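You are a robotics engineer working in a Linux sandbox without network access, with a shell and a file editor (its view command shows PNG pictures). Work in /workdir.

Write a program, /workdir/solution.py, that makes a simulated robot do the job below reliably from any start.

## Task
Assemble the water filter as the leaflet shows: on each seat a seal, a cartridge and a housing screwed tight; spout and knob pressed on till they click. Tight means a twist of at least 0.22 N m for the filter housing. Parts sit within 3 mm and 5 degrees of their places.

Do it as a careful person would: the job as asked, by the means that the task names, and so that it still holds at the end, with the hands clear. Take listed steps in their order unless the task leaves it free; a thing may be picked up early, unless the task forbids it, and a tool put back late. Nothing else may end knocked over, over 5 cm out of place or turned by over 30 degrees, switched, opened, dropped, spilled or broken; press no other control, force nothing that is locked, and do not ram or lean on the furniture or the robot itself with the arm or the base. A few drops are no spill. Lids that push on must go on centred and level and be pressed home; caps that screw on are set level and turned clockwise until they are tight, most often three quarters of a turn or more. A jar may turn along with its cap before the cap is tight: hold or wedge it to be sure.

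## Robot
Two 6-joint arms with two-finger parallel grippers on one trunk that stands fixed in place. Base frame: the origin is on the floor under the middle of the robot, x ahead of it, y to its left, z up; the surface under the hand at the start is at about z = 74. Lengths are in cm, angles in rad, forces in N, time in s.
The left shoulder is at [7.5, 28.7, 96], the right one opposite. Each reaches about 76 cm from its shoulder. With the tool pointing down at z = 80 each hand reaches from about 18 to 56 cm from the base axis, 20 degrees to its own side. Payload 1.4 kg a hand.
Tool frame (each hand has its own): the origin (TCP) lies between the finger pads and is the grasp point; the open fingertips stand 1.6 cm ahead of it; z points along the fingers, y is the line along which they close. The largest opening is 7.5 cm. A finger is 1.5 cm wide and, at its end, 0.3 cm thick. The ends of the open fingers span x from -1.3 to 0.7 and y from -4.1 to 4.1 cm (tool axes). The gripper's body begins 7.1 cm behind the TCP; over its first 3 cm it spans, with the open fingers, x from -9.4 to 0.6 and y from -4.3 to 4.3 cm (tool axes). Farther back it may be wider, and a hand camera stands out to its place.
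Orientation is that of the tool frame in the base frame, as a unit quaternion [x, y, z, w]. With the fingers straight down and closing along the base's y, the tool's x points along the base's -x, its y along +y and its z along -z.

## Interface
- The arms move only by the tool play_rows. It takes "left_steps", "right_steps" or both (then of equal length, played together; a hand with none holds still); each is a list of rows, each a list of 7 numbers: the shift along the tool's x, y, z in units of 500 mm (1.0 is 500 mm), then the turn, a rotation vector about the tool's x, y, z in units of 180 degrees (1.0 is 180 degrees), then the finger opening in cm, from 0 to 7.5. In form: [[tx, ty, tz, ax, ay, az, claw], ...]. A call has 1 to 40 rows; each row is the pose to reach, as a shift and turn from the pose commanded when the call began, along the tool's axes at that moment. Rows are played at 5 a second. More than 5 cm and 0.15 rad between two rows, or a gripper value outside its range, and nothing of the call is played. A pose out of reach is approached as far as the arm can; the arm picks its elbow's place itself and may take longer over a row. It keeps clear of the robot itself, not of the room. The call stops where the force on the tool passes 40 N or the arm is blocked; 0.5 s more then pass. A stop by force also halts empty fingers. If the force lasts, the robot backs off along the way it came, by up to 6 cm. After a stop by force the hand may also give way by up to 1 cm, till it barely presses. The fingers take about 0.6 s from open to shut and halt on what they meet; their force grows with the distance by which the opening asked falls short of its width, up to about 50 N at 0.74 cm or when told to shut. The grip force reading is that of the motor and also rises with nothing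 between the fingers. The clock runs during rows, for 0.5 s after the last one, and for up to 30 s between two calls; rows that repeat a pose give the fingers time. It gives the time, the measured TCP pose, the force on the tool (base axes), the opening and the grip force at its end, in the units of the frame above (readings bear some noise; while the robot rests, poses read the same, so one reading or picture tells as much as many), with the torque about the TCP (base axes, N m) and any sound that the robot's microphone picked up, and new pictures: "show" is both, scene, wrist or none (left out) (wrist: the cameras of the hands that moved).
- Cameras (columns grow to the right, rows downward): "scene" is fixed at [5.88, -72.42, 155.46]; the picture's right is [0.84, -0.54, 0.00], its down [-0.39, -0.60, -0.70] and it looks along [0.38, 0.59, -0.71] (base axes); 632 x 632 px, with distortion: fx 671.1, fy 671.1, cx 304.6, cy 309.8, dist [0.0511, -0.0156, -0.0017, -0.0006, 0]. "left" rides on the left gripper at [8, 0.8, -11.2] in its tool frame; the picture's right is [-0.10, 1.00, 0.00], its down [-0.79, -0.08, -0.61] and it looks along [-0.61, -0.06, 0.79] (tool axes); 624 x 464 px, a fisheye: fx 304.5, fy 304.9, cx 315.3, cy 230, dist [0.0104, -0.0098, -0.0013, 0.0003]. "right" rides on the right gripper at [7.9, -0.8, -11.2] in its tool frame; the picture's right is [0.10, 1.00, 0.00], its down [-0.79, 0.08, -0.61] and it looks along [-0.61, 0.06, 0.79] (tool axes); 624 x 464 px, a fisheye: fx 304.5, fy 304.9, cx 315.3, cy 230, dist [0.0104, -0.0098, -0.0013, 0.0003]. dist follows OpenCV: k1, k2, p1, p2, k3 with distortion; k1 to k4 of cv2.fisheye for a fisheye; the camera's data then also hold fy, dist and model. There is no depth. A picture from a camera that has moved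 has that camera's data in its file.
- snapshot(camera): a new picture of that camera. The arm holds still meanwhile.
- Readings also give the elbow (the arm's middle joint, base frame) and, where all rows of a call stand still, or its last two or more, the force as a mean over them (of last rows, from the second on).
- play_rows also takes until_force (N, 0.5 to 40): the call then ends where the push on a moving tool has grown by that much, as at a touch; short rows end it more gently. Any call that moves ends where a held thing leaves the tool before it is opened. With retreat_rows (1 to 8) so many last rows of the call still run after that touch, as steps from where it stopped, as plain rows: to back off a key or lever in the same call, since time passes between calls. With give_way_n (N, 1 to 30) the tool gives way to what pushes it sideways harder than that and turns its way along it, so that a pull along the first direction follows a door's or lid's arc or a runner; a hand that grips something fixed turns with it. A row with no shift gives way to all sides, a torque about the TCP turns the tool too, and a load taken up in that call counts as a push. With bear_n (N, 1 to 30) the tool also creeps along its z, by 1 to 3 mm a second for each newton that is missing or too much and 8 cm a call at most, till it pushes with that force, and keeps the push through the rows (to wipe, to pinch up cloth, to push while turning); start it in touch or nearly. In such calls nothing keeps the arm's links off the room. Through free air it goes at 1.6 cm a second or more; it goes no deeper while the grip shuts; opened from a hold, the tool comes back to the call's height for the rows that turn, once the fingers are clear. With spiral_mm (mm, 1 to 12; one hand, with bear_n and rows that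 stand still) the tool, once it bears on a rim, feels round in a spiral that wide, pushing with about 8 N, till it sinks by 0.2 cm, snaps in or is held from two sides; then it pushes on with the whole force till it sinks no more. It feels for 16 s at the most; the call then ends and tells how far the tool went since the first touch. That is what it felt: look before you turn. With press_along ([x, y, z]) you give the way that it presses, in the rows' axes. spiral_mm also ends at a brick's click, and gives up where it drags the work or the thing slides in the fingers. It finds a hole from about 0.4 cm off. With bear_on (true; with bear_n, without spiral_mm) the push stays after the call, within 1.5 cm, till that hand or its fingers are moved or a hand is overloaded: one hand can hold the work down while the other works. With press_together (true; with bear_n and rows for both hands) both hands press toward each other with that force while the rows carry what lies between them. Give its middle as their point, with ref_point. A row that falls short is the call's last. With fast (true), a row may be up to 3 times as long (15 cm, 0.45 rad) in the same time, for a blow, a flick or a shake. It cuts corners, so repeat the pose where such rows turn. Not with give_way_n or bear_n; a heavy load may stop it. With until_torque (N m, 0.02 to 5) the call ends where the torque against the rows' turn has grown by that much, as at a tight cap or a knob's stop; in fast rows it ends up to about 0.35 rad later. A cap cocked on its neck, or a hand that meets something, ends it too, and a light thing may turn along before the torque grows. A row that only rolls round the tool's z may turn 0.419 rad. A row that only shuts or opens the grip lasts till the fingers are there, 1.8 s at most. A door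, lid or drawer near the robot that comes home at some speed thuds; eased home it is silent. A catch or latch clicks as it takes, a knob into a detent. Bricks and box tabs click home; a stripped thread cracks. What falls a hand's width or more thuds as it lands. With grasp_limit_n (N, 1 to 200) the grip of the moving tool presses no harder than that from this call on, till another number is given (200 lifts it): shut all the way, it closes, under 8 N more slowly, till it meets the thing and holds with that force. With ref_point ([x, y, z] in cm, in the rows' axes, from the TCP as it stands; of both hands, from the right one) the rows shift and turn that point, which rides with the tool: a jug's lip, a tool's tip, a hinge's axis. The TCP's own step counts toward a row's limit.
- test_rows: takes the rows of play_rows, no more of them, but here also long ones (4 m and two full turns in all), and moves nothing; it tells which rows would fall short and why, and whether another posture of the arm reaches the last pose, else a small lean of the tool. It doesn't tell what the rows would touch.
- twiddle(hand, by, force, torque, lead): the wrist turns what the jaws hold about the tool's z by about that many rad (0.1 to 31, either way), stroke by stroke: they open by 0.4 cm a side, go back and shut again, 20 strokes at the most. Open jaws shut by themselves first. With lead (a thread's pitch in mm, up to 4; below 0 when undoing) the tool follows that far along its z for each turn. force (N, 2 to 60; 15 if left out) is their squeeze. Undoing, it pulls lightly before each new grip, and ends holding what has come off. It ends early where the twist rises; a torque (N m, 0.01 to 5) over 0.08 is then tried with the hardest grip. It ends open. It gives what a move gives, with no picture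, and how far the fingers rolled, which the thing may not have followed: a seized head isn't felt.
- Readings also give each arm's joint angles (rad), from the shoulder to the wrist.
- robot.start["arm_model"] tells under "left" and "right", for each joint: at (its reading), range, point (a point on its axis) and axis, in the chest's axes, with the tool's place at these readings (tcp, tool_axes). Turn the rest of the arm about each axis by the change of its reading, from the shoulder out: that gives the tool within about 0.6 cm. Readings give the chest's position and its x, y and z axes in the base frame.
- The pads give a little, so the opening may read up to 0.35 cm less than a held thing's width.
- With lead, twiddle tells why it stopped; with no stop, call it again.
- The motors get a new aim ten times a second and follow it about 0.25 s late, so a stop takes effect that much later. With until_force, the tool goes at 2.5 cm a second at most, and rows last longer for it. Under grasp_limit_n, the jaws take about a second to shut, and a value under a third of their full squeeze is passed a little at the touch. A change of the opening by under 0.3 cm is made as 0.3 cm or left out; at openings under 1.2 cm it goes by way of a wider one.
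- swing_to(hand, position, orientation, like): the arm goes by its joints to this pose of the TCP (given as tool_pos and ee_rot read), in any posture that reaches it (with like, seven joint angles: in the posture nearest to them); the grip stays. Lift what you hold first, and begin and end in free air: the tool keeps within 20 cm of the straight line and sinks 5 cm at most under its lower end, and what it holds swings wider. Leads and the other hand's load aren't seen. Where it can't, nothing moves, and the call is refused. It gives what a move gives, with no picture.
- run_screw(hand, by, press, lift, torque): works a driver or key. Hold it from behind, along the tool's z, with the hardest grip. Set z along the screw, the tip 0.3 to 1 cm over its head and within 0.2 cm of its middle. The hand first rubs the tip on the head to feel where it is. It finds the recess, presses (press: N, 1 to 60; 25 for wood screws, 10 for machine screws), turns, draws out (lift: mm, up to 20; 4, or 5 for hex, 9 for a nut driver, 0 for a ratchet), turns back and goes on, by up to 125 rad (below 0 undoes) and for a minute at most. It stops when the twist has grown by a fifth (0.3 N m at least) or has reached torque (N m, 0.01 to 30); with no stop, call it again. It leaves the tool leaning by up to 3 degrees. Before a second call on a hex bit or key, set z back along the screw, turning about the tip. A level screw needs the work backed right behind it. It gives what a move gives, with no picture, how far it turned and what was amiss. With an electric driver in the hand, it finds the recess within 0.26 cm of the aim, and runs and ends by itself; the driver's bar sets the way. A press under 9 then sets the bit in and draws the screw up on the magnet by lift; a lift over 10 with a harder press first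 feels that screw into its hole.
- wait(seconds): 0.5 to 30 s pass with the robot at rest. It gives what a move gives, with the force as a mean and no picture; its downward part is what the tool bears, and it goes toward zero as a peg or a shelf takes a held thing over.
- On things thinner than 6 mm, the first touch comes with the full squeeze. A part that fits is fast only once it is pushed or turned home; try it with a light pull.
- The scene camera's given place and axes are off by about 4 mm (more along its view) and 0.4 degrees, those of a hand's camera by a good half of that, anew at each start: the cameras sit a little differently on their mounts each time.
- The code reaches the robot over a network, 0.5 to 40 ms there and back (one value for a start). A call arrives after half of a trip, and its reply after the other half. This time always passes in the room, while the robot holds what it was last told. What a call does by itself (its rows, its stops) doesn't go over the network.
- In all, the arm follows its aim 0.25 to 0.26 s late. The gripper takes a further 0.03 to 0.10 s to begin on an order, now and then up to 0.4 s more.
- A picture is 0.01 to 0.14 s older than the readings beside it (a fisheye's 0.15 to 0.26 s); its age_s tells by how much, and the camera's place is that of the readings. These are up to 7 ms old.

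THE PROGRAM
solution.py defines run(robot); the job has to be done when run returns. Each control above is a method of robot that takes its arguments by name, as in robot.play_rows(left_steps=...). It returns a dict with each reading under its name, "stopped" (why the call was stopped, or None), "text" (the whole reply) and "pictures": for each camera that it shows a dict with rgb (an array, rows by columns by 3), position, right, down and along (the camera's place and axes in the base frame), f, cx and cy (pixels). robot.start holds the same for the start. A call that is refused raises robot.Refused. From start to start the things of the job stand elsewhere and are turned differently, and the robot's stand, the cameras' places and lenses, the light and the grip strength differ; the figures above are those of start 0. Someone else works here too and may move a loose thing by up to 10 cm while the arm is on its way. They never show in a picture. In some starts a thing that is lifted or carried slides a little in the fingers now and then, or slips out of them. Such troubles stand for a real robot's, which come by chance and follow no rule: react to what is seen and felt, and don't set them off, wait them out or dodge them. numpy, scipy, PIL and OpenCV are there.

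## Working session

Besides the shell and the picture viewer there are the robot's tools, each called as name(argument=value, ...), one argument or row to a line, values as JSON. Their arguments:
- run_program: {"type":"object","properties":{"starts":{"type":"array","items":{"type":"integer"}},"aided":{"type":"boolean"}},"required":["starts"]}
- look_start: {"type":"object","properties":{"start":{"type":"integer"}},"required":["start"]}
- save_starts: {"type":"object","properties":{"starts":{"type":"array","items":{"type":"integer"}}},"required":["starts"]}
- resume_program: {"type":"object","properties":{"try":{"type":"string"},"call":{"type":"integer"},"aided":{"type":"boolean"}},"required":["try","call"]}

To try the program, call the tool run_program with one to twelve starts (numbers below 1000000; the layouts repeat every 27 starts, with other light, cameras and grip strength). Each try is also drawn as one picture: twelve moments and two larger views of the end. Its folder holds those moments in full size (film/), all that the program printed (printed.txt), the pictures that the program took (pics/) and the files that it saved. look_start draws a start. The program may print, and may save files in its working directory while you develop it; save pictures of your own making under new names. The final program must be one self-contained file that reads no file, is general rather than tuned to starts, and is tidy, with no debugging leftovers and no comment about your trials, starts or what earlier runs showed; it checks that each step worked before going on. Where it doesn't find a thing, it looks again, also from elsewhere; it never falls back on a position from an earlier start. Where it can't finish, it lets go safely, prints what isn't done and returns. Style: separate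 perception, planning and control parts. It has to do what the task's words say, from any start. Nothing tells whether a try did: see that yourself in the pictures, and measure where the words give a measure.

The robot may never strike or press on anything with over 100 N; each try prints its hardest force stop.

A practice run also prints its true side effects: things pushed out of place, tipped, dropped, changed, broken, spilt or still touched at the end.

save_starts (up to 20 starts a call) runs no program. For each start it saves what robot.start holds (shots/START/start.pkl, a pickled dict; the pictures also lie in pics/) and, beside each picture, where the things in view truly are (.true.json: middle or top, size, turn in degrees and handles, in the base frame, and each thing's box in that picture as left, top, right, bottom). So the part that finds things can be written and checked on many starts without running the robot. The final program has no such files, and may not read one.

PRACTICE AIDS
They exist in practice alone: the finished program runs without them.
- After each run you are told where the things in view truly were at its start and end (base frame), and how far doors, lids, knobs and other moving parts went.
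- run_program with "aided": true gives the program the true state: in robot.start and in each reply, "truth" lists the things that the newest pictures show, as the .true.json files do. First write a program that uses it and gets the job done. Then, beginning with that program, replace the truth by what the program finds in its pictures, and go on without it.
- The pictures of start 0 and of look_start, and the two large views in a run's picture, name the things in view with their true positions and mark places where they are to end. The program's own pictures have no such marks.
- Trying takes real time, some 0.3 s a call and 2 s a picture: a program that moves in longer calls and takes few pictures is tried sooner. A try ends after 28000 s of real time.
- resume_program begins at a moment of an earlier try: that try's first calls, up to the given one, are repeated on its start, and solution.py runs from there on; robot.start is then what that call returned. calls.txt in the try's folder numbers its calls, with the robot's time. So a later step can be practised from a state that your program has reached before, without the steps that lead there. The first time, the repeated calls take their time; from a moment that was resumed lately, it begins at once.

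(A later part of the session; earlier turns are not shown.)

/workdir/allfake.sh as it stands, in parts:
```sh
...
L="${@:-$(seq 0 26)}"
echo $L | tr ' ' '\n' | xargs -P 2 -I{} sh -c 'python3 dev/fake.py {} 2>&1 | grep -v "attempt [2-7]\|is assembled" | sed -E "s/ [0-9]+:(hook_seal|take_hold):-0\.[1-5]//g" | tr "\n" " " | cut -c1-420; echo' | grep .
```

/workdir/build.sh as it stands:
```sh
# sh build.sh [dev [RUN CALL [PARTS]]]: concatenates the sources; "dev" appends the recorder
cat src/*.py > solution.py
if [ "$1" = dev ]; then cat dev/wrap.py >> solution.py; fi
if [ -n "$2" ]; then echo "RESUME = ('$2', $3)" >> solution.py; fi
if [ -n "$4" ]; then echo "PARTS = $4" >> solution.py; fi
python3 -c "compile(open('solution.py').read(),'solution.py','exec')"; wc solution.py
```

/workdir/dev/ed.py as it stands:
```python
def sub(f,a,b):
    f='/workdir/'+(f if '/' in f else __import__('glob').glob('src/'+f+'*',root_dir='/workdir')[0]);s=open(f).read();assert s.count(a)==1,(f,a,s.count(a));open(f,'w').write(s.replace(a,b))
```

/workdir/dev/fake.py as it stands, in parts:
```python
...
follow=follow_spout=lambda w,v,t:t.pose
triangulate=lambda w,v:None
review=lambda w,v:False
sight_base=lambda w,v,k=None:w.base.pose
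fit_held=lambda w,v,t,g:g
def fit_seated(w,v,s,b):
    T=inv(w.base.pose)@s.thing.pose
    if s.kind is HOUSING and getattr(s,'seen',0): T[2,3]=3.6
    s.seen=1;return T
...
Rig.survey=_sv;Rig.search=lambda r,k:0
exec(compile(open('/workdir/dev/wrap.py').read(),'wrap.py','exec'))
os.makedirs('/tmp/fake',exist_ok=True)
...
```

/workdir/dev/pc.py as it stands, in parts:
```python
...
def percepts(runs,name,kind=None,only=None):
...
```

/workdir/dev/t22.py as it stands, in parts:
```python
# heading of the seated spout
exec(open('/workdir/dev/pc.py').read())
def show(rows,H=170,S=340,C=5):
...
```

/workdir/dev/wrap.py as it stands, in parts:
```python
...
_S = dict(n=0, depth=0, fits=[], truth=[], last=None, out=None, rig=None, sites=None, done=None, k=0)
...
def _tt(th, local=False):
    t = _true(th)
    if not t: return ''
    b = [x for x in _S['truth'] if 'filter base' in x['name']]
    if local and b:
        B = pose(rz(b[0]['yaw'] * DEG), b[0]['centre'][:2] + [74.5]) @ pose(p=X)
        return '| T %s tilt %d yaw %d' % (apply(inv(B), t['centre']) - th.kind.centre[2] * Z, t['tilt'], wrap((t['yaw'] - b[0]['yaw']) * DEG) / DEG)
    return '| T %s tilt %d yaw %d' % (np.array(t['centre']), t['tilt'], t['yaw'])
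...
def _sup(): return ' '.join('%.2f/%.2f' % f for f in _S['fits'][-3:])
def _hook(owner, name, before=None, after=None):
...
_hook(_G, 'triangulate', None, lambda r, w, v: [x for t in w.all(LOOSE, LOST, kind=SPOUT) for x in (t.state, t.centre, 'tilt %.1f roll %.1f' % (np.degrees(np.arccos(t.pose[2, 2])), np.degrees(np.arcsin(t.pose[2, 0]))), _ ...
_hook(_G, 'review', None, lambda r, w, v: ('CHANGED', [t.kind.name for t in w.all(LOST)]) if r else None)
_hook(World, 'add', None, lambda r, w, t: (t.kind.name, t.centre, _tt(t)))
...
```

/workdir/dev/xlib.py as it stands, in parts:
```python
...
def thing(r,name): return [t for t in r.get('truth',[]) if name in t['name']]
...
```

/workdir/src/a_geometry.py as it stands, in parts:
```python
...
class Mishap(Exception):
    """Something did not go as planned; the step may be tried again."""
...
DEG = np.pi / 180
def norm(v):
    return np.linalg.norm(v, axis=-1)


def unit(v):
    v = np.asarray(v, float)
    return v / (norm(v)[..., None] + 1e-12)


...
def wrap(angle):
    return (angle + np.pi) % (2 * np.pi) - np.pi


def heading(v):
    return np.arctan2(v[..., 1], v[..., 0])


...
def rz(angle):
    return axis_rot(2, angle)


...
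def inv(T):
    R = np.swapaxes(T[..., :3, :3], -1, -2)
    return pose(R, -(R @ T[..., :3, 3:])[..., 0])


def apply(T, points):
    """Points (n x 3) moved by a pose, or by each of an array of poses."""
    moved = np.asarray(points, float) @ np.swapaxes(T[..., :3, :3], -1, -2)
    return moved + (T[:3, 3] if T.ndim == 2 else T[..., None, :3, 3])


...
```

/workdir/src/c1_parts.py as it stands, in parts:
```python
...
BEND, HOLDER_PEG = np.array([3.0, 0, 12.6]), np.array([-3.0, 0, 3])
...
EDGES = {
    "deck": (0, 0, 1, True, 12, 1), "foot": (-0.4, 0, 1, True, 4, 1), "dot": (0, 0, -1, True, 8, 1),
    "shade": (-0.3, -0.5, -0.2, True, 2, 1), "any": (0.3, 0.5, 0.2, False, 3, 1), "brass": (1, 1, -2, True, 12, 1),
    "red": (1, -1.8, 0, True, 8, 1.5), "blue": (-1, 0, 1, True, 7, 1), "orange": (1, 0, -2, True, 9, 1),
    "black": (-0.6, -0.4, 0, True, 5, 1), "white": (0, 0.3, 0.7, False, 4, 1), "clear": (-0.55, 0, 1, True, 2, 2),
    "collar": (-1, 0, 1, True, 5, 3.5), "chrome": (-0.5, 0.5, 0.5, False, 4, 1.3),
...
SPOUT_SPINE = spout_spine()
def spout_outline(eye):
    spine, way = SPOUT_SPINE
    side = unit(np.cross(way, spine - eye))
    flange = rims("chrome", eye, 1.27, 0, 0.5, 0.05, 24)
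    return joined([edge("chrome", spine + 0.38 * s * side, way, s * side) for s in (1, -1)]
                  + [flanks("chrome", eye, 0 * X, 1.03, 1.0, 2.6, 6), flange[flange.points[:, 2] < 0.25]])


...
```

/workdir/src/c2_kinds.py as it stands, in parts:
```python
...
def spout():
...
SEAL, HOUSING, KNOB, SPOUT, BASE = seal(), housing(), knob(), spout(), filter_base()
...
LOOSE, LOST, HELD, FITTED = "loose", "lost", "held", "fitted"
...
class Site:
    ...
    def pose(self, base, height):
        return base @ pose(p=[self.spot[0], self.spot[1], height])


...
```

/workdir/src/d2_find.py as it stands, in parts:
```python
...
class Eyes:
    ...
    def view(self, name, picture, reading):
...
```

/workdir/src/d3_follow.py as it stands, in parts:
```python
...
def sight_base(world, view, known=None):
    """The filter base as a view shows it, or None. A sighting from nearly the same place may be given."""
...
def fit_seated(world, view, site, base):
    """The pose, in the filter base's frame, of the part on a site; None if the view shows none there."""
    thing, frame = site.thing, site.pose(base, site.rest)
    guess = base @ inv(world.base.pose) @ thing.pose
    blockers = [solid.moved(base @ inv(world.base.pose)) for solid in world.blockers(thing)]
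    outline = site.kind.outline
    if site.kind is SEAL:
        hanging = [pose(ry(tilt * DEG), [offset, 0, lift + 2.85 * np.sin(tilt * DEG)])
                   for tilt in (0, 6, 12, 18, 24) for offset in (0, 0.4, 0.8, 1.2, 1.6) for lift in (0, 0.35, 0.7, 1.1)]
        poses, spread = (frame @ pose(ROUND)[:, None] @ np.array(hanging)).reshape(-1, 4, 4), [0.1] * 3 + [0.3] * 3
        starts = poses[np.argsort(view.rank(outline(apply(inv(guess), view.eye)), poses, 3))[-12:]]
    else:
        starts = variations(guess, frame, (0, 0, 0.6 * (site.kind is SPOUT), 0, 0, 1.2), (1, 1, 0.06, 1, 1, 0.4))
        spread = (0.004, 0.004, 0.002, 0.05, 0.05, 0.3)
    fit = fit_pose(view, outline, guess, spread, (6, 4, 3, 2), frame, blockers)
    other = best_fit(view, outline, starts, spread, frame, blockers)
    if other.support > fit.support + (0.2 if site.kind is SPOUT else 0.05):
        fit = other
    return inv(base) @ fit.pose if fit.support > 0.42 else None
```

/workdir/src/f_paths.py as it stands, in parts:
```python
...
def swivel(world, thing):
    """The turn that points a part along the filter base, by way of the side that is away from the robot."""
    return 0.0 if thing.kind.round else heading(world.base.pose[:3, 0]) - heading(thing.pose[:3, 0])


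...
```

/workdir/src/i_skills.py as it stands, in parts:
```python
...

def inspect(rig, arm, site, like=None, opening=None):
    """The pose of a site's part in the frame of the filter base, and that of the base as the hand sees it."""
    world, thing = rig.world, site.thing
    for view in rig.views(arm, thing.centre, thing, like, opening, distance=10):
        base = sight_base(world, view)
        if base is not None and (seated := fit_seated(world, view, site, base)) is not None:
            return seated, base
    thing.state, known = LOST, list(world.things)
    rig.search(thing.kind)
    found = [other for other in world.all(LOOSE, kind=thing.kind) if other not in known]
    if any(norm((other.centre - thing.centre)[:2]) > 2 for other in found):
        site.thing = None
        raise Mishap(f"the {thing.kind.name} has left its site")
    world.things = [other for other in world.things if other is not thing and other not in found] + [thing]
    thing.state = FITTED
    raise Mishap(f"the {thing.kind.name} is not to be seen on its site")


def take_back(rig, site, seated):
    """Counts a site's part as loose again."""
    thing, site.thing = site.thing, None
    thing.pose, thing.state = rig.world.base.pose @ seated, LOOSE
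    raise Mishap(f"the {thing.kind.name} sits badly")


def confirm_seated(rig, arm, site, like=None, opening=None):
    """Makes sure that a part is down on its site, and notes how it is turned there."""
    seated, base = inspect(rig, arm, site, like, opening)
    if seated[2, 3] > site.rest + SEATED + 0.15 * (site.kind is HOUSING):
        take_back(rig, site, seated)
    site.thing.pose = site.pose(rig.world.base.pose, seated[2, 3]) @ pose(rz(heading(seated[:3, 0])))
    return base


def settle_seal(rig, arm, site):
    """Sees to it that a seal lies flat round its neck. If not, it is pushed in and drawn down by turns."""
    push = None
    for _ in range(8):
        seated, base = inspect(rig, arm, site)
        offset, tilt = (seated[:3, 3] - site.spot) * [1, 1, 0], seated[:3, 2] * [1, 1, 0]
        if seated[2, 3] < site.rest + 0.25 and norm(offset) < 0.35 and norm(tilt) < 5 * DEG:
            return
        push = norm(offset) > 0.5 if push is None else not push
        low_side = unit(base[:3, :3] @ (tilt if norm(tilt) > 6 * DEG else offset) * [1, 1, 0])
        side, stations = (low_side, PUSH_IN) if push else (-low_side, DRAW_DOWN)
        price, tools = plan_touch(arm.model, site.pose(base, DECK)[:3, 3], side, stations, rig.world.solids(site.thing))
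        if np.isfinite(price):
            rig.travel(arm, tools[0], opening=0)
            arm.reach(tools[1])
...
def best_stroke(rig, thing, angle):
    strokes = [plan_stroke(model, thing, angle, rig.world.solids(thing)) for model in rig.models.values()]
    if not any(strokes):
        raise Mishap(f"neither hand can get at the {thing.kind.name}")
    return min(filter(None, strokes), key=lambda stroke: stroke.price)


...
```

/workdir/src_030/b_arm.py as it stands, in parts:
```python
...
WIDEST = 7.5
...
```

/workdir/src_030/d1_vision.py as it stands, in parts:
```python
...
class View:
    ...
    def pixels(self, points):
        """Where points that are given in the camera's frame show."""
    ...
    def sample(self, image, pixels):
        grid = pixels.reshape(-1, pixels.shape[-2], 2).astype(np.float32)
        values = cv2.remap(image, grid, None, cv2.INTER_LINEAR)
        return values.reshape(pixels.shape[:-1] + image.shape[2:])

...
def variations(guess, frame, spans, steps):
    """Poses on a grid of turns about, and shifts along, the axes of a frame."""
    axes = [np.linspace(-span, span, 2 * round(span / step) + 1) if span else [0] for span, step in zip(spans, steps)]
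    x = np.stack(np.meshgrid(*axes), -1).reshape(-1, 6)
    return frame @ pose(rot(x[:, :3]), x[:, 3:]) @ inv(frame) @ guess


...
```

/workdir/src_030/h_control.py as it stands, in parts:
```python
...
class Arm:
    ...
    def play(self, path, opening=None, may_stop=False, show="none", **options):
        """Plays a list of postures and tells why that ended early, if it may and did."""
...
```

View /workdir/v/a.png

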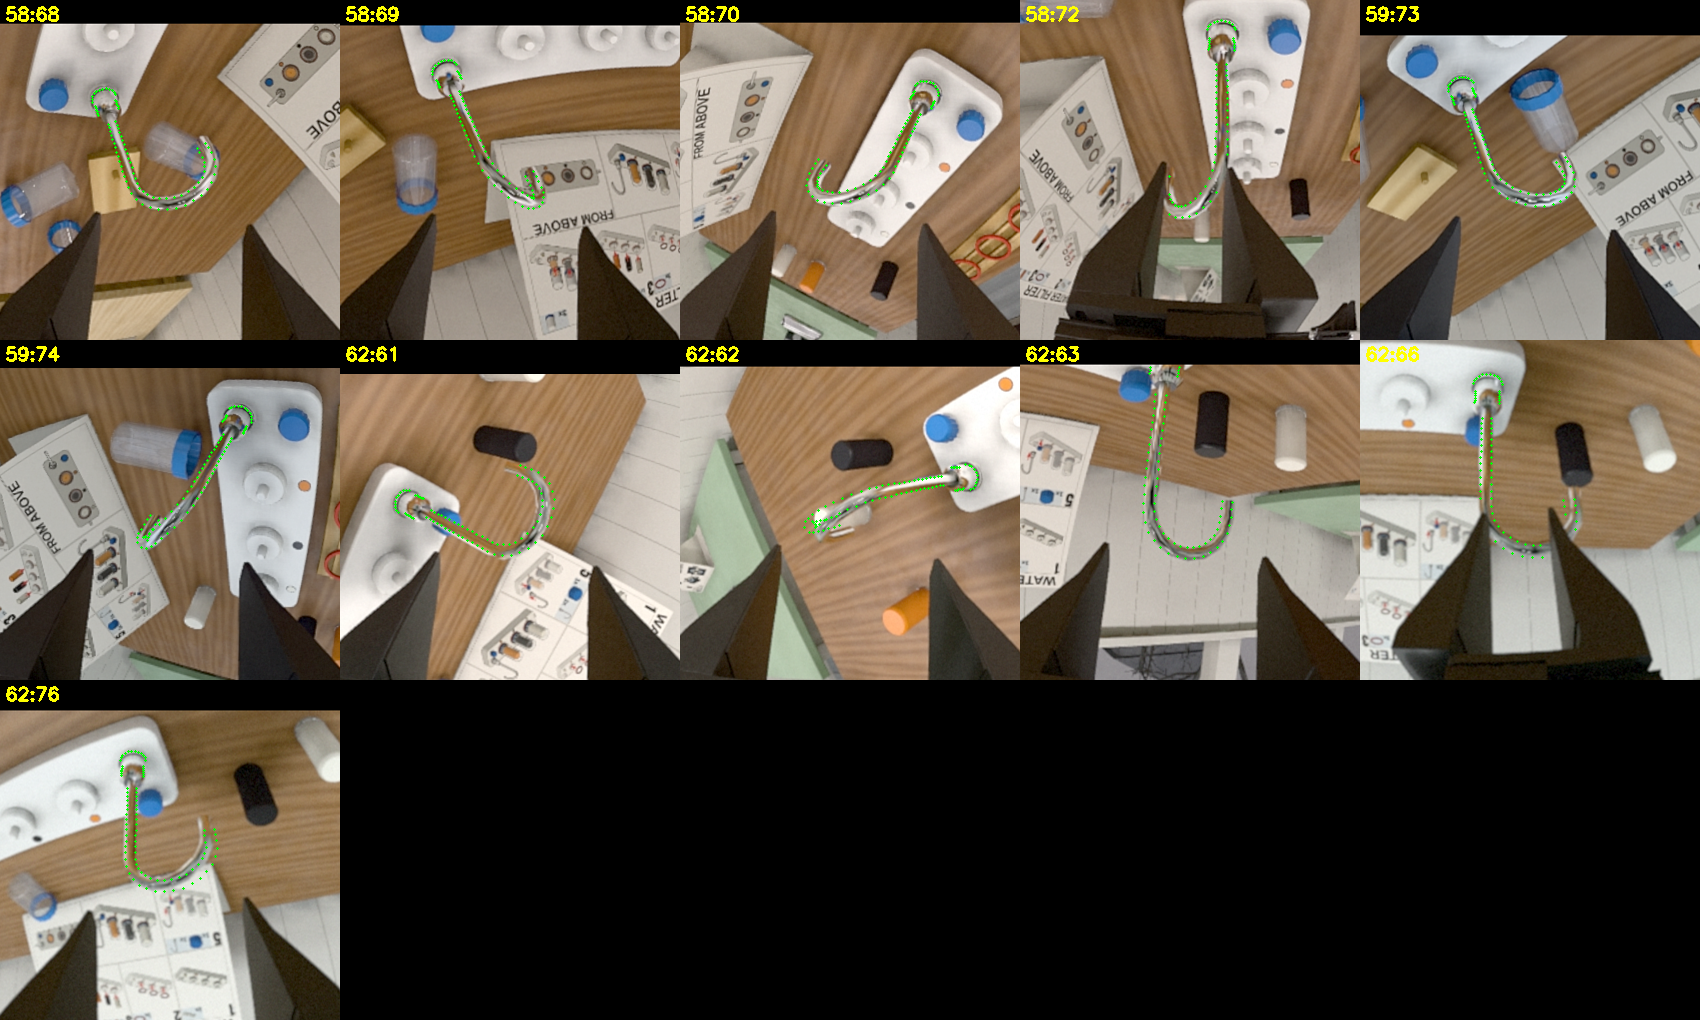

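```bash
cd /workdir; cat > /tmp/h1.py <<'E'
EV=lambda k,d: eval(os.environ.get(k,d))
def tube_scores(view,poses,T0):
    spine,way=SPOUT_SPINE; spine,way=spine[EV('I0','8'):],way[EV('I0','8'):]
    img=cv2.GaussianBlur(view.rgb,(0,0),EV('BL','0.7'))
    C=inv(view.camera)@poses
    P=apply(C,spine);W=way@np.swapaxes(C[:,:3,:3],1,2);side=unit(np.cross(W,P));px=norm(P)[...,None]/view.f
    R=EV('R','0.38');d=EV('D','1.3')
    pts=np.array([[P+s*side*(R+k*d*px) for k in (-1,1,3)] for s in (1,-1)])
    pix=view.pixels(pts);c=view.sample(img,pix).astype(np.float32);free=view.sample(view.free,pix).min(1)>250
    e=np.minimum(norm(c[:,0]-c[:,1])/EV('TH','40'),1)-EV('W','1')*np.minimum(norm(c[:,1]-c[:,2])/EV('TH','40'),1)
    return (e*free).mean((0,2))
def measure(world,view,site,base):
    g=inv(world.base.pose)@site.thing.pose;h=heading(g[:3,0]);frame=site.pose(base,3.78)
    guess=frame@pose(rz(h));t=EV('TI','0.008')
    poses=variations(guess,frame,(t,t,0.5,0,0,0.1),(0.004,0.004,0.0175,1,1,0.1))
    s=tube_scores(view,poses,guess)
    hs=np.degrees(wrap(heading((inv(base)@poses)[:,:3,0].T)-h)) if 0 else np.degrees(wrap(np.arctan2(*(inv(base)@poses)[:,1::-1,0].T)-h))
    b=s.argmax();rival=s[abs(hs-hs[b])>4].max()
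    return inv(base)@poses[b],'%.2f %.2f'%(s[b],s[b]-rival)
E
PRE="$(cat /tmp/h1.py)" python3 dev/t22.py '033_*'
```

```text
58 68 o7 el 41 az 94 d 22 true 133 err -15.6 dz -0.12 0.34 0.03 0.1s
58 69 o7 el 41 az 154 d 22 true 133 err -1.8 dz 0.08 0.42 0.03 0.1s
58 70 o7 el 43 az -134 d 22 true 133 err -0.8 dz -0.02 0.36 0.02 0.1s
58 72 o3 el 28 az -141 d 21 true 133 err 3.1 dz -0.12 0.32 0.04 0.1s
58 81 o3 el 35 az -142 d 24 true 4 err -2.0 dz 0.08 0.36 0.08 0.1s
58 91 o7 el 43 az -164 d 20 true 3 err -13.9 dz 0.18 0.26 0.01 0.1s
58 92 o7 el 39 az -104 d 22 true 3 err -1.0 dz 0.18 0.59 0.10 0.1s
58 93 o7 el 18 az 165 d 22 true 3 err 1.0 dz 0.08 0.36 0.08 0.1s
59 73 o7 el 42 az 122 d 22 true 132 err 0.9 dz -0.02 0.42 0.02 0.1s
59 74 o7 el 44 az -167 d 22 true 132 err 0.9 dz -0.12 0.43 0.10 0.1s
59 75 o7 el 27 az 95 d 22 true 132 err -17.9 dz 0.08 0.28 0.01 0.1s
59 77 o3 el 39 az -156 d 24 true 132 err -3.1 dz -0.02 0.36 0.02 0.1s
59 86 o3 el 36 az -145 d 24 true 2 err 3.9 dz -0.02 0.38 0.04 0.1s
59 95 o7 el 40 az -92 d 21 true 2 err 3.9 dz -0.02 0.46 0.04 0.1s
59 96 o7 el 44 az -165 d 21 true 2 err -1.0 dz 0.18 0.37 0.09 0.1s
62 61 o8 el 40 az 96 d 22 true 11 err -2.9 dz 0.08 0.34 0.04 0.1s
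62 62 o8 el 44 az 168 d 22 true 11 err -0.9 dz 0.08 0.40 0.01 0.1s
62 63 o8 el 11 az 126 d 22 true 11 err 2.0 dz -0.02 0.46 0.13 0.1s
62 66 o3 el 29 az 107 d 20 true 11 err 4.0 dz 0.08 0.25 0.01 0.1s
62 75 o7 el 41 az 142 d 22 true 10 err -0.1 dz 0.18 0.34 0.00 0.1s
62 76 o7 el 38 az 76 d 22 true 10 err 0.9 dz -0.02 0.39 0.05 0.1s
62 77 o7 el 43 az 25 d 22 true 10 err 13.7 dz 0.08 0.26 0.12 0.1s
69 69 o7 el 41 az 91 d 21 true 154 err -0.9 dz -0.12 0.38 0.03 0.1s
69 70 o7 el 39 az 157 d 21 true 154 err 4.1 dz -0.02 0.31 0.06 0.1s
69 71 o7 el 39 az -143 d 21 true 154 err 1.1 dz -0.12 0.34 0.03 0.1s
69 73 o3 el 28 az -145 d 20 true 154 err 23.8 dz 0.08 0.28 0.04 0.1s
69 82 o3 el 29 az -169 d 20 true 10 err 11.0 dz 0.08 0.31 0.06 0.1s
69 91 o7 el 43 az 177 d 22 true 5 err -0.1 dz -0.02 0.45 0.06 0.1s
69 92 o7 el 39 az -118 d 22 true 5 err -2.0 dz 0.18 0.35 0.06 0.1s
69 93 o7 el 28 az -71 d 22 true 5 err -10.9 dz -0.02 0.39 0.00 0.1s
71 100 o7 el 42 az 98 d 22 true 151 err -4.8 dz -0.12 0.42 0.07 0.1s
71 101 o7 el 40 az 163 d 22 true 151 err 1.1 dz -0.02 0.30 0.05 0.1s
71 102 o7 el 44 az -147 d 22 true 151 err -2.9 dz -0.12 0.38 0.11 0.1s
71 104 o3 el 29 az -153 d 20 true 151 err 8.0 dz -0.12 0.25 0.03 0.1s
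71 113 o3 el 32 az -112 d 24 true 11 err -4.8 dz 0.08 0.39 0.02 0.1s
71 122 o7 el 40 az -96 d 22 true 1 err 3.9 dz 0.08 0.33 0.01 0.1s
71 123 o7 el 42 az -155 d 22 true 1 err -2.0 dz 0.18 0.38 0.08 0.1s
71 124 o7 el 14 az -50 d 22 true 1 err -4.0 dz -0.02 0.41 0.06 0.1s
76 69 o8 el 44 az 95 d 22 true 111 err -0.9 dz 0.08 0.33 0.01 0.1s
76 70 o8 el 39 az 154 d 22 true 111 err -2.9 dz -0.02 0.41 0.04 0.1s
76 71 o8 el 16 az 63 d 22 true 111 err 4.0 dz -0.12 0.31 0.01 0.1s
76 74 o3 el 29 az -128 d 21 true 111 err 8.0 dz -0.12 0.33 0.02 0.1s
76 83 o3 el 33 az -140 d 20 true 1 err 2.0 dz 0.08 0.32 0.04 0.1s
76 93 o8 el 40 az -96 d 22 true 1 err -0.0 dz 0.18 0.50 0.06 0.1s
76 94 o8 el 42 az -155 d 22 true 1 err 14.8 dz -0.02 0.34 0.00 0.1s
76 95 o8 el 15 az -50 d 22 true 1 err -2.0 dz 0.18 0.37 0.04 0.1s
77 144 o7 el 39 az 107 d 22 true 1 err -4.6 dz -0.02 0.30 0.02 0.1s
77 145 o7 el 43 az 168 d 22 true 1 err 4.3 dz -0.12 0.35 0.01 0.1s
77 146 o7 el 14 az 77 d 22 true 1 err -4.6 dz -0.12 0.33 0.03 0.1s
77 149 o3 el 29 az 120 d 20 true 1 err -10.5 dz -0.02 0.32 0.01 0.1s
77 159 o7 el 42 az 140 d 22 true 0 err -1.0 dz 0.18 0.41 0.12 0.1s
77 160 o7 el 52 az 67 d 22 true 0 err 2.0 dz 0.18 0.37 0.03 0.1s
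77 161 o7 el 44 az 9 d 22 true 0 err 6.9 dz 0.08 0.35 0.06 0.1s
41 none 0 pct [ 2.03  4.33 13.71 17.88]
12 none 0 pct [ 4.42  8.63 10.92 23.81]
```

```bash
cd /workdir; cat > dev/t23.py <<'E'
# heading of the seated spout from several views
exec(open('/workdir/dev/pc.py').read())
G=[]
for d in percepts(sys.argv[1],'fit_seated','spout'):
    if not d.t or d.B is None or d.t['tilt']>5 or d.opening<7: continue
    site,base=d.args;d.view.camera=inv(base)@d.view.camera;d.ty=wrap(d.t['yaw']*DEG-heading(d.B[:3,0]));d.h=heading((inv(d.world.base.pose)@d.thing.pose)[:3,0]);d.site=site
    if G and G[-1][-1].run==d.run and d.n-G[-1][-1].n<3: G[-1].append(d)
    else: G.append([d])
def tube(view,poses,guess,I0=8,BL=.7,R=.38,D=1.3,TH=40,W=1):
    spine,way=SPOUT_SPINE; spine,way=spine[I0:],way[I0:]
    img=cv2.GaussianBlur(view.rgb,(0,0),BL)
    C=inv(view.camera)@poses
    P=apply(C,spine);Wy=way@np.swapaxes(C[:,:3,:3],1,2);side=unit(np.cross(Wy,P));px=norm(P)[...,None]/view.f
    pts=np.array([[P+s*side*(R+k*D*px) for k in (-1,1,3)] for s in (1,-1)])
    pix=view.pixels(pts);c=view.sample(img,pix).astype(np.float32);free=view.sample(view.free,pix).min(1)>250
    e=np.minimum(norm(c[:,0]-c[:,1])/TH,1)-W*np.minimum(norm(c[:,1]-c[:,2])/TH,1)
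    return (e*free).mean((0,2))
def rank(view,poses,guess,reach=2.5,mix=(.3,.5,.2),th=4):
    EDGES['chrome']=(*mix,False,th,1.3);return view.rank(spout_outline(apply(inv(guess),view.eye)),poses,reach)
def test(f,TI=0.012,own=False,**k):
    E=[]
    for g in G:
        d=g[0];frame=d.site.pose(pose(),3.78);guess=frame@pose(rz(d.h));hs=np.radians(np.arange(-30,31,1.))
        P=variations(guess,frame,(TI,TI,0,0,0,0.15),(0.004,0.004,1,1,1,0.15));poses=P[None]@pose(rz(hs))[:,None]
        S=np.array([f(x.view,poses.reshape(-1,4,4),guess,**k).reshape(len(hs),-1) for x in g])
        s=S.max(2).mean(0) if own else S.mean(0).max(1)
        E.append(np.degrees(wrap(d.h+hs[s.argmax()]-d.ty)))
    E=np.array(E);print(f.__name__,TI,own,k,E.round().astype(int),'rms %.1f mean %.1f'%(np.sqrt((E**2).mean()),E.mean()))
exec(sys.argv[2])
E
python3 dev/t23.py '033_*' "
test(tube);test(tube,own=True);test(tube,TI=0.004);test(tube,D=2,BL=1);test(tube,W=.5);test(tube,W=0);test(tube,TH=25);test(tube,TH=70);test(tube,R=.42);test(tube,R=.34)
test(rank);test(rank,own=True);test(rank,reach=4);test(rank,mix=(-.5,.5,.5));test(rank,th=8);test(rank,reach=4,th=8)"
```

```text
Traceback (most recent call last):
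  File "/workdir/dev/t23.py", line 29, in <module>
    exec(sys.argv[2])
    ~~~~^^^^^^^^^^^^^
  File "<string>", line 2, in <module>
  File "/workdir/dev/t23.py", line 25, in test
    S=np.array([f(x.view,poses.reshape(-1,4,4),guess,**k).reshape(len(hs),-1) for x in g])
                ~^^^^^^^^^^^^^^^^^^^^^^^^^^^^^^^^^^^^^^^^
  File "/workdir/dev/t23.py", line 15, in tube
    pix=view.pixels(pts);c=view.sample(img,pix).astype(np.float32);free=view.sample(view.free,pix).min(1)>250
                           ~~~~~~~~~~~^^^^^^^^^
  File "/workdir/src/d1_vision.py", line 88, in sample
    values = cv2.remap(image, grid, None, cv2.INTER_LINEAR)
cv2.error: OpenCV(4.12.0) /io/opencv/modules/imgproc/src/imgwarp.cpp:1713: error: (-215:Assertion failed) dst.cols < SHRT_MAX && dst.rows < SHRT_MAX && src.cols < SHRT_MAX && src.rows < SHRT_MAX in function 'remap'
```

```bash
cd /workdir; sed -i 's/S=np.array(\[f(x.view,poses.reshape(-1,4,4),guess,\*\*k).reshape(len(hs),-1) for x in g\])/S=np.array([np.concatenate([f(x.view,b.reshape(-1,4,4),guess,**k) for b in np.array_split(poses,4)]).reshape(len(hs),-1) for x in g])/' dev/t23.py; time python3 dev/t23.py '033_*' "
test(tube);test(tube,own=True);test(tube,TI=0.004);test(tube,D=2,BL=1);test(tube,W=.5);test(tube,W=0);test(tube,TH=25);test(tube,TH=70);test(tube,R=.42);test(tube,R=.34)
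test(rank);test(rank,own=True);test(rank,reach=4);test(rank,mix=(-.5,.5,.5));test(rank,th=8);test(rank,reach=4,th=8)"
```

```text
tube 0.012 False {} [-3  1  1 -1  4 -4  0  0 -4 -3 -2  3  0 -1] rms 2.4 mean -0.6
tube 0.012 True {} [-3  0  1 -1  0  0  0  0 -4 -2 -2  0 -3 -1] rms 1.7 mean -1.0
tube 0.004 False {} [ 2  0  3 -1  4 -1  2  0 -3  0  0  2 -4 -1] rms 2.1 mean 0.3
tube 0.012 False {'D': 2, 'BL': 1} [ 0  1 -3  0  3  1  0  0 -6  0 -2  0 -3 -1] rms 2.2 mean -0.6
tube 0.012 False {'W': 0.5} [-3  1  1 -1  0  2 -3  0 -3 -3 -2  3  0 -1] rms 2.0 mean -0.6
tube 0.012 False {'W': 0} [-3  1  2  7  0  5 -2  0 -3  1  2  2 -4  0] rms 2.9 mean 0.6
tube 0.012 False {'TH': 25} [-3  2  1 -1  4 -2  0  0 -1  0 -1  3  0 -2] rms 1.9 mean 0.1
tube 0.012 False {'TH': 70} [ 0  1  1  3  2 13 -2  0 -3  0 -2  0 -4  0] rms 3.9 mean 0.7
tube 0.012 False {'R': 0.42} [-1  0  0  0  2  2 -2  0 -6 -1  0  0 -4 -1] rms 2.1 mean -0.7
tube 0.012 False {'R': 0.34} [  2   3   4   1 -26  -4   3   0  -4  -3   2  -2  -1  -2] rms 7.4 mean -1.9
rank 0.012 False {} [-4  2  2  0  0  8  0  3  2 -2  1  8  1 -2] rms 3.5 mean 1.4
rank 0.012 True {} [ 1  5 -6  0  0  0  0  3 -2  0 -4  1 -6 -2] rms 3.0 mean -0.6
rank 0.012 False {'reach': 4} [ -4   5 -10   7   0  -7   2  -1  -4   7  -6   6  -6  -1] rms 5.4 mean -0.8
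rank 0.012 False {'mix': (-0.5, 0.5, 0.5)} [-6  5 -1  0  0  2 -1 -2  0  1 -1 -1 -4 -1] rms 2.5 mean -0.6
rank 0.012 False {'th': 8} [-4  2  0  1  1  2  2  3 -2 -1  0  6 -5 -1] rms 2.7 mean 0.4
rank 0.012 False {'reach': 4, 'th': 8} [-4  7 -4  5  7 -6  2 -3 -5 -1 -5  0 -6 -2] rms 4.6 mean -1.0
real	1m22.194s
user	1m9.961s
sys	0m12.374s
```

```bash
cd /workdir; cat > /tmp/h2.py <<'E'
def cube(f,TI=0.016,**k):
    out=[]
    for g in G:
        d=g[0];frame=d.site.pose(pose(),3.78);guess=frame@pose(rz(d.ty));hs=np.radians(np.arange(-20,21,1.))
        P=variations(guess,frame,(TI,TI,0,0,0,0.15),(0.004,0.004,1,1,1,0.15));poses=P[None]@pose(rz(hs))[:,None]
        S=np.array([np.concatenate([f(x.view,b.reshape(-1,4,4),guess,**k) for b in np.array_split(poses,4)]).reshape(len(hs),-1) for x in g])
        out.append((S,norm(P[:,:2,2]),np.degrees(hs)))
    return out
def ev(**k):
    C=cube(tube,**k);s=''
    for temp,sig in ((0.003,1),(0.02,1),(0.02,0.008),(0.04,0.008)):
        E=[]
        for S,tilt,hs in C:
            L=np.log(np.exp(S/temp-0.5*(tilt/sig)**2).sum(2)).sum(0);w=np.exp(L-L.max());w*=abs(hs-hs[L.argmax()])<4;E.append(w@hs/w.sum())
        E=np.array(E);s+=' | %.1f %.1f %.1f'%(np.sqrt((E**2).mean()),E.mean(),abs(E).max())
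    print(k,s,E.round().astype(int))
E
time python3 dev/t23.py '033_*' "$(cat /tmp/h2.py)
ev();ev(TH=25);ev(TH=15);ev(TH=25,W=.6);ev(TH=25,R=.41);ev(TH=25,D=1.7,BL=1,R=.4);ev(TH=25,I0=0,R=.4);ev(TH=25,I0=13,R=.4);ev(TH=25,D=1,R=.4)"
```

```text
{}  | 1.7 -0.8 3.0 | 1.4 -0.5 2.5 | 1.5 -0.6 3.0 | 1.3 -0.5 2.8 [ 0  0  1  0  1  0  1  0 -3 -1 -1  0 -3 -1]
{'TH': 25}  | 1.5 -0.5 3.0 | 1.3 -0.3 1.8 | 1.3 -0.3 2.6 | 1.4 -0.2 3.1 [ 0  0  1 -1  3  0  2  0 -3  0 -1  0 -1 -2]
{'TH': 15}  | 3.7 0.9 12.0 | 3.5 0.8 11.4 | 3.3 0.6 10.4 | 4.1 1.1 13.9 [ 1  0  3 -1  4 14  2  0 -2  0 -1 -1  0 -2]
{'TH': 25, 'W': 0.6}  | 1.6 -0.4 3.0 | 1.2 -0.3 2.4 | 1.3 -0.3 2.5 | 1.3 -0.3 2.9 [ 0 -1  2  0  1  0  1  0 -2  0 -1  0 -3 -1]
{'TH': 25, 'R': 0.41}  | 1.3 -0.3 3.0 | 1.1 -0.3 2.5 | 1.2 -0.4 2.7 | 1.2 -0.4 2.8 [ 0  0  1  0  0 -1  1  0 -3  0 -1  0 -3 -1]
{'TH': 25, 'D': 1.7, 'BL': 1, 'R': 0.4}  | 2.6 0.1 8.0 | 1.2 -0.3 2.5 | 3.6 0.6 12.4 | 3.8 0.6 13.1 [ 0  0  2  0  0 13  2  0 -3  0 -1  0 -3 -2]
{'TH': 25, 'I0': 0, 'R': 0.4}  | 1.4 -0.6 3.0 | 1.1 -0.4 2.3 | 1.2 -0.4 2.5 | 1.2 -0.4 2.9 [ 0  0  1  0  1  0  1  0 -3  0 -1  0 -3 -2]
{'TH': 25, 'I0': 13, 'R': 0.4}  | 3.6 -0.1 12.0 | 3.2 0.2 11.1 | 1.3 -0.6 3.0 | 1.4 -0.5 3.5 [ 1  0  1  0  0 -1  1  0 -3  0 -1  0 -3 -2]
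{'TH': 25, 'D': 1, 'R': 0.4}  | 1.9 -0.9 3.0 | 1.5 -0.6 2.5 | 1.5 -0.3 2.9 | 1.5 -0.2 3.0 [-1  0  1 -1  3  0  1  0 -2  1 -1  0 -3 -2]
real	0m50.474s
user	0m39.321s
sys	0m10.962s
```

```bash
cd /workdir; cat > /tmp/e3.py <<'E'
exec(open('/workdir/dev/ed.py').read())
sub('d3','''        starts = variations(guess, frame, (0, 0, 0.6 * (site.kind is SPOUT), 0, 0, 1.2), (1, 1, 0.06, 1, 1, 0.4))
''','''        starts = variations(guess, frame, (0, 0, 0, 0, 0, 1.2), (1, 1, 1, 1, 1, 0.4))
''')
sub('d3','''    if other.support > fit.support + (0.2 if site.kind is SPOUT else 0.05):
        fit = other
    return inv(base) @ fit.pose if fit.support > 0.42 else None
''','''    if other.support > fit.support + 0.05:
        fit = other
    return inv(base) @ fit.pose if fit.support > 0.42 else None


def tube_scores(view, poses):
    """For many poses of the spout: how far the colour changes at its tube's edges, and not just outside them."""
    soft, (spine, way), scores = cv2.GaussianBlur(view.rgb, (0, 0), 0.7), SPOUT_SPINE, []
    for batch in np.array_split(inv(view.camera) @ poses, 1 + len(poses) // 2000):
        points = apply(batch, spine)
        side, pixel = unit(np.cross(way @ np.swapaxes(batch[:, :3, :3], 1, 2), points)), norm(points)[..., None] / view.f
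        pixels = view.pixels(np.array([[points + s * side * (0.4 + k * pixel) for s in (1, -1)] for k in (-1.3, 1.3, 3.9)]))
        steps = np.minimum(norm(np.diff(view.sample(soft, pixels).astype(np.float32), axis=0)) / 28, 1)
        scores.append(((steps[0] - 0.8 * steps[1]) * (view.sample(view.free, pixels).min(0) > 250)).mean((0, 2)))
    return np.concatenate(scores)


def hook_heading(sightings, site, expected):
    """How the spout is turned on its stub, by views and the base's pose in each; None if they show no spout."""
    turns = np.radians(np.arange(-180, 180, 1.2))
    plays = variations(pose(), pose(), (0.015, 0.015, 0, 0, 0, 0.15), (0.005, 0.005, 1, 1, 1, 0.15))
    poses = (plays @ pose(rz(expected + turns))[:, None]).reshape(-1, 4, 4)
    scores = np.array([tube_scores(view, site.pose(base, site.rest) @ poses).reshape(len(turns), -1)
                       for view, base in sightings])
    odds = np.exp(scores / 0.02).sum(2).prod(0) * (np.exp(-0.5 * (turns / (4 * DEG)) ** 2) + 0.01)
    best = odds.argmax()
    odds *= abs(wrap(turns - turns[best])) < 4 * DEG
    turn = turns[best] + odds @ wrap(turns - turns[best]) / odds.sum()
    return expected + turn if scores[:, best].max(1).mean() > 0.24 else None
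''')
sub('i_','''def inspect(rig, arm, site, like=None, opening=None):
    """The pose of a site's part in the frame of the filter base, and that of the base as the hand sees it."""
    world, thing = rig.world, site.thing
    for view in rig.views(arm, thing.centre, thing, like, opening, distance=10):
        base = sight_base(world, view)
        if base is not None and (seated := fit_seated(world, view, site, base)) is not None:
            return seated, base
    thing.state, known = LOST, list(world.things)
''','''def seek_missing(rig, site):
    """Looks elsewhere for a part that does not show on its site; gives the mishap."""
    world, thing = rig.world, site.thing
    thing.state, known = LOST, list(world.things)
''')
sub('i_','''        raise Mishap(f"the {thing.kind.name} has left its site")
''','''        return Mishap(f"the {thing.kind.name} has left its site")
''')
sub('i_','''    raise Mishap(f"the {thing.kind.name} is not to be seen on its site")
''','''    return Mishap(f"the {thing.kind.name} is not to be seen on its site")


def inspect(rig, arm, site, like=None, opening=None):
    """The pose of a site's part in the frame of the filter base, and that of the base as the hand sees it."""
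    for view in rig.views(arm, site.thing.centre, site.thing, like, opening, distance=10):
        base = sight_base(rig.world, view)
        if base is not None and (seated := fit_seated(rig.world, view, site, base)) is not None:
            return seated, base
    raise seek_missing(rig, site)
''')
sub('i_','''    """Makes sure that a part is down on its site, and notes how it is turned there."""''','''    """Makes sure that a round part is down on its site; gives the base's pose as the hand sees it."""''')
sub('i_','''    site.thing.pose = site.pose(rig.world.base.pose, seated[2, 3]) @ pose(rz(heading(seated[:3, 0])))
    return base
''','''    site.thing.pose = site.pose(rig.world.base.pose, seated[2, 3])
    return base


def confirm_spout(rig, arm, site, like, opening):
    """Makes sure that the spout stands on its stub and notes how it is turned; gives the base's pose."""
    world, thing = rig.world, site.thing
    views = rig.views(arm, apply(thing.pose, BEND), thing, like, WIDEST, distance=9)
    sightings = [(view, base) for view in views if (base := sight_base(world, view)) is not None]
    if not sightings:
        raise Mishap("the filter base is not in sight")
    turn = hook_heading(sightings, site, heading((inv(world.base.pose) @ thing.pose)[:3, 0]))
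    if turn is None:
        raise seek_missing(rig, site)
    thing.pose = site.pose(world.base.pose, site.rest) @ pose(rz(turn))
    arm.play([arm.aim] * 2, opening)
    return sightings[0][1]
''')
sub('i_','''    thing = site.thing
    for _ in range(8):
        stroke = best_stroke(rig, thing, swivel(rig.world, thing))
        arm = rig.arms[stroke.side]
        base = confirm_seated(rig, arm, site, stroke.tools[0], stroke.opening)
''','''    thing, confirm = site.thing, confirm_spout if site.kind is SPOUT else confirm_seated
    for _ in range(8):
        stroke = best_stroke(rig, thing, swivel(rig.world, thing))
        arm = rig.arms[stroke.side]
        base = confirm(rig, arm, site, stroke.tools[0], stroke.opening)
''')
E
python3 /tmp/e3.py; sh build.sh; time python3 dev/t23.py '033_*' "
_t=tube_scores;M=[]
def tube_scores(*a):
    r=_t(*a);M.append(r.reshape(300,-1).max(1));return r
for g in G:
    d=g[0];S=[(x.view,pose()) for x in g];o=[]
    for h in (d.h,d.h+2):
        M.clear();r=hook_heading(S,d.site,h);o+=['%.1f'%np.degrees(wrap(r-d.ty)) if r is not None else None]
    o+=['%.2f'%np.mean(M,0).max()]
    for sh in (4*X,-4*X,4*Y,-4*Y):
        M.clear();hook_heading([(x.view,pose(p=sh)) for x in g],d.site,d.h);o+=['%.2f'%np.mean(M,0).max()]
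    print(d.run,d.n,len(g),*o)
"
```

```text
  2618  15904 123661 solution.py
033_start58 68 3 -0.8 -0.5 0.49 0.20 0.25 0.20 0.21
033_start58 91 3 -0.7 -0.6 0.50 0.22 0.18 0.22 0.19
033_start59 73 3 0.8 0.3 0.46 0.16 0.19 0.18 0.18
033_start59 95 2 -0.7 -0.6 0.46 0.18 0.22 0.22 0.23
033_start62 61 3 0.3 0.7 0.49 0.22 0.19 0.24 0.23
033_start62 75 3 0.1 0.2 0.42 0.23 0.16 0.17 0.18
033_start69 69 3 0.8 1.1 0.47 0.21 0.26 0.24 0.18
033_start69 91 3 -0.5 -0.6 0.45 0.23 0.21 0.19 0.19
033_start71 100 3 -0.9 -1.0 0.47 0.21 0.22 0.23 0.19
033_start71 122 3 0.4 0.3 0.46 0.23 0.21 0.22 0.28
033_start76 69 3 -0.9 -1.1 0.50 0.16 0.23 0.22 0.16
033_start76 93 3 0.4 0.5 0.50 0.19 0.19 0.24 0.26
033_start77 144 3 -1.7 -1.4 0.43 0.21 0.20 0.23 0.23
033_start77 159 3 -1.0 -1.0 0.46 0.21 0.23 0.17 0.19
real	2m38.056s
user	2m30.999s
sys	0m4.913s
```

```bash
cd /workdir; cat > /tmp/e4.py <<'E'
exec(open('/workdir/dev/ed.py').read())
sub('d3','''                       for view, base in sightings])
''','''                       for view, base in sightings], float)
''')
sub('d3','> 0.24 else None','> 0.28 else None')
sub('dev/wrap.py',"_hook(_G, 'review',","""_tube = tube_scores
def tube_scores(*a):
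    r = _tube(*a); _S['fits'].append((r.max(), 0)); return r
_hook(_G, 'hook_heading', None, lambda r, v, s, e: ('NONE' if r is None else '%.1f' % np.degrees(r), 'expected %.1f' % np.degrees(e), _sup(), _tt(s.thing, True)))
_hook(_G, 'review',""")
sub('dev/fake.py',"triangulate=lambda w,v:None","triangulate=lambda w,v:None\nhook_heading=lambda v,s,e:e")
E
python3 /tmp/e4.py; cat allfake.sh; sh build.sh dev; time sh allfake.sh 0 1 2 3 4 5 2>&1 | tail -20
```

```text
export OMP_NUM_THREADS=1 OPENBLAS_NUM_THREADS=1
L="${@:-$(seq 0 26)}"
echo $L | tr ' ' '\n' | xargs -P 2 -I{} sh -c 'python3 dev/fake.py {} 2>&1 | grep -v "attempt [2-7]\|is assembled" | sed -E "s/ [0-9]+:(hook_seal|take_hold):-0\.[1-5]//g" | tr "\n" " " | cut -c1-420; echo' | grep .
  2786  17424 135178 solution.py
layout 1 t1064 calls 353 pics 113 cpu 11 23:let_go:-0.1 38:let_go:-0.1 294:take_hold:-0.8 299:set_down:-0.4 
Traceback (most recent call last):   File "/workdir/dev/fake.py", line 53, in <module>     _S.update(n=0,depth=0,out=open('/tmp/fake/%d.txt'%N,'w'));R=Fake(N);t0=time.process_time();run(R);print('layout',N,'t%.0f calls %d pics %d cpu %.0f'%(R.t,R.calls,R.pics,time.process_time()-t0),*R.hits,flush=True)                                                                                                ~~~^^^   File "wrap.p
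layout 2 t1062 calls 340 pics 118 cpu 16 20:travel:-1.8 36:let_go:-0.1 51:let_go:-0.1 64:let_go:-0.1 
layout 3 t1123 calls 410 pics 113 cpu 15 49:hook_seal:-0.6 
layout 4 t1141 calls 376 pics 128 cpu 28 23:let_go:-0.1 38:let_go:-0.1 323:set_down:-0.1 
layout 5 t1167 calls 402 pics 128 cpu 25 348:set_down:-0.1 
real	1m2.558s
user	1m50.675s
sys	0m6.672s
```

```bash
cd /workdir; python3 dev/fake.py 0 2>&1 | tail -12; cat dev/fake.py | cut -c1-260
```

```text
                                        show=show if first + 40 >= len(path) else "none")
                                        ^^^^^^^^^^^^^^^^^^^^^^^^^^^^^^^^^^^^^^^^^^^^^^^^^
  File "wrap.py", line 26, in play_rows
    if 'until_torque' in kw: s.turn+=gap(P[0],P[-1])[1] if len(P)<3 else norm(rotvec(E[:,:3,:3])).sum()
                       ^^^^^^^^^^^^^^^^^^^^^^^
  File "wrap.py", line 23, in call
    pts,rad,_=arm_balls(arm.model,Q,o,arm.load_balls if 'travel' in who else NO_LOAD);c=clearance(pts,rad,_S['rig'].obstacles(arm) if 'travel' in who or 'park' in who else [x for x in w.solids(arm.load,*[t for t in w.things if t is not w.base and norm(t.centre-arm.tool[:3,3])<9])]).min(1)
    ^^^^^^^^^^^^^^^^^^^^
  File "/workdir/dev/fake.py", line 24, in play_rows
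    if c.min()<(.3 if 'travel' in who or 'park' in who else -.1): s.hits.append('%d:%s:%.1f'%(s.calls,[x for x in who if x in('travel','park','take_hold','let_go','turn_once','insert','hook_seal','set_down','pick_up','screw_tight','press_home')][0],c.min()))
                                                                                                      ~~~~~~~~~~~~~~~~~~~~~~~~~~~~~~~~~~~~~~~~~~~~~~~~~~~~~~~~~~~~~~~~~~~~~~~~~~~~~~~~~~~~~~~~~~~~~~~~~~~~~~~~~~~~~~~~~~~~~~~~~~~~~~~~~~~~~~~~~~~~~~~^^^
IndexError: list index out of range
# kinematic stand-in with perfect perception: tests the logic and the planning on a layout
import sys,os,io,time
exec(open('/workdir/dev/an3.py').read());exec(open('/workdir/dev/worlds.py').read())
class Fake:
    offline=1
    class Refused(Exception): pass
    def __init__(s,n):
        s.start=start(n);s.m={k:ArmModel(s.start,k) for k in SIDES};s.T={k:s.m[k].nominal.tool(s.m[k].motor_state(s.start)) for k in s.m};s.r=dict(s.start);s.t=0;s.calls=s.pics=0;s.turn=0;s.hits=[];s.least=9
    def snapshot(s,**kw): s.pics+=1;return dict(text='',pictures=s.r['pictures'])
    def play_rows(s,**kw):
        r=dict(s.r,stopped=None,heard=None);s.calls+=1;s.pics+=kw.get('show')=='wrist'
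        for k in s.m:
            if k+'_steps' in kw:
                rows=np.array(kw[k+'_steps']);assert 1<=len(rows)<=40 and 0<=rows[:,6].min() and rows[:,6].max()<=7.5
                D=pose(rot(rows[:,3:6]*np.pi),rows[:,:3]*50);P=np.concatenate([np.eye(4)[None],D]);E=inv(P[:-1])@P[1:]
                assert norm(E[:,:3,3]).max()<5 and norm(rotvec(E[:,:3,:3])).max()<.15,(norm(E[:,:3,3]).max(),norm(rotvec(E[:,:3,:3])).max())
                m=s.m[k];Q=m.nominal.joints(s.T[k]@D)[0];s.T[k]=s.T[k]@D[-1];a=np.zeros(7);a[m.used]=Q[-1]*m.sign+m.zero;arm=_S['rig'].arms[k];w=_S['rig'].world
                o=rows[-1,6] or ((arm.held_width or 0) if 'grasp_limit_n' in kw or s.r[k+'_opening']==arm.held_width else 0)
                who=[f.function for f in __import__('inspect').stack(0)[:14]] if 0 else []
                f=sys._getframe()
                while f: who.append(f.f_code.co_name);f=f.f_back
                if w.base and 'press' not in who:
                    pts,rad,_=arm_balls(arm.model,Q,o,arm.load_balls if 'travel' in who else NO_LOAD);c=clearance(pts,rad,_S['rig'].obstacles(arm) if 'travel' in who or 'park' in who else [x for x in w.solids(arm.load,*[t for t in w.things if t is not w.base a
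                    if c.min()<(.3 if 'travel' in who or 'park' in who else -.1): s.hits.append('%d:%s:%.1f'%(s.calls,[x for x in who if x in('travel','park','take_hold','let_go','turn_once','insert','hook_seal','set_down','pick_up','screw_tight','press_home')
                tw=0
                if 'until_torque' in kw: s.turn+=gap(P[0],P[-1])[1] if len(P)<3 else norm(rotvec(E[:,:3,:3])).sum()
                if s.turn>6*np.pi: tw=.6;s.turn=0
                if 'press' in who: r['heard']='snap'
                r[k+'_ft_torque']=[0,0,tw];r[k+'_joint angles']=list(a);r[k+'_tool_pos']=list(s.T[k][:3,3]);r[k+'_opening']=o;s.t+=.2*len(rows)+.5
        r['time']=s.t;s.r=r;return r
class V: pass
def _view(s,name,p,r):
    v=V();v.side=name
    if name in SIDES: m=s.models[name];v.joints=m.motor_state(r);v.tool=m.tool(v.joints);v.eye=m.camera(v.joints)[:3,3];v.cover=lambda h:0
    return v
Eyes.view=_view
follow=follow_spout=lambda w,v,t:t.pose
triangulate=lambda w,v:None
hook_heading=lambda v,s,e:e
review=lambda w,v:False
sight_base=lambda w,v,k=None:w.base.pose
fit_held=lambda w,v,t,g:g
def fit_seated(w,v,s,b):
    T=inv(w.base.pose)@s.thing.pose
    if s.kind is HOUSING and getattr(s,'seen',0): T[2,3]=3.6
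    s.seen=1;return T
def _sv(rig):
    rig.tour();w=world_from_truth(N);rig.world.__dict__.update(w.__dict__)
Rig.survey=_sv;Rig.search=lambda r,k:0
exec(compile(open('/workdir/dev/wrap.py').read(),'wrap.py','exec'))
os.makedirs('/tmp/fake',exist_ok=True)
for N in map(int,sys.argv[1:]):
    _S.update(n=0,depth=0,out=open('/tmp/fake/%d.txt'%N,'w'));R=Fake(N);t0=time.process_time();run(R);print('layout',N,'t%.0f calls %d pics %d cpu %.0f'%(R.t,R.calls,R.pics,time.process_time()-t0),*R.hits,flush=True)
```

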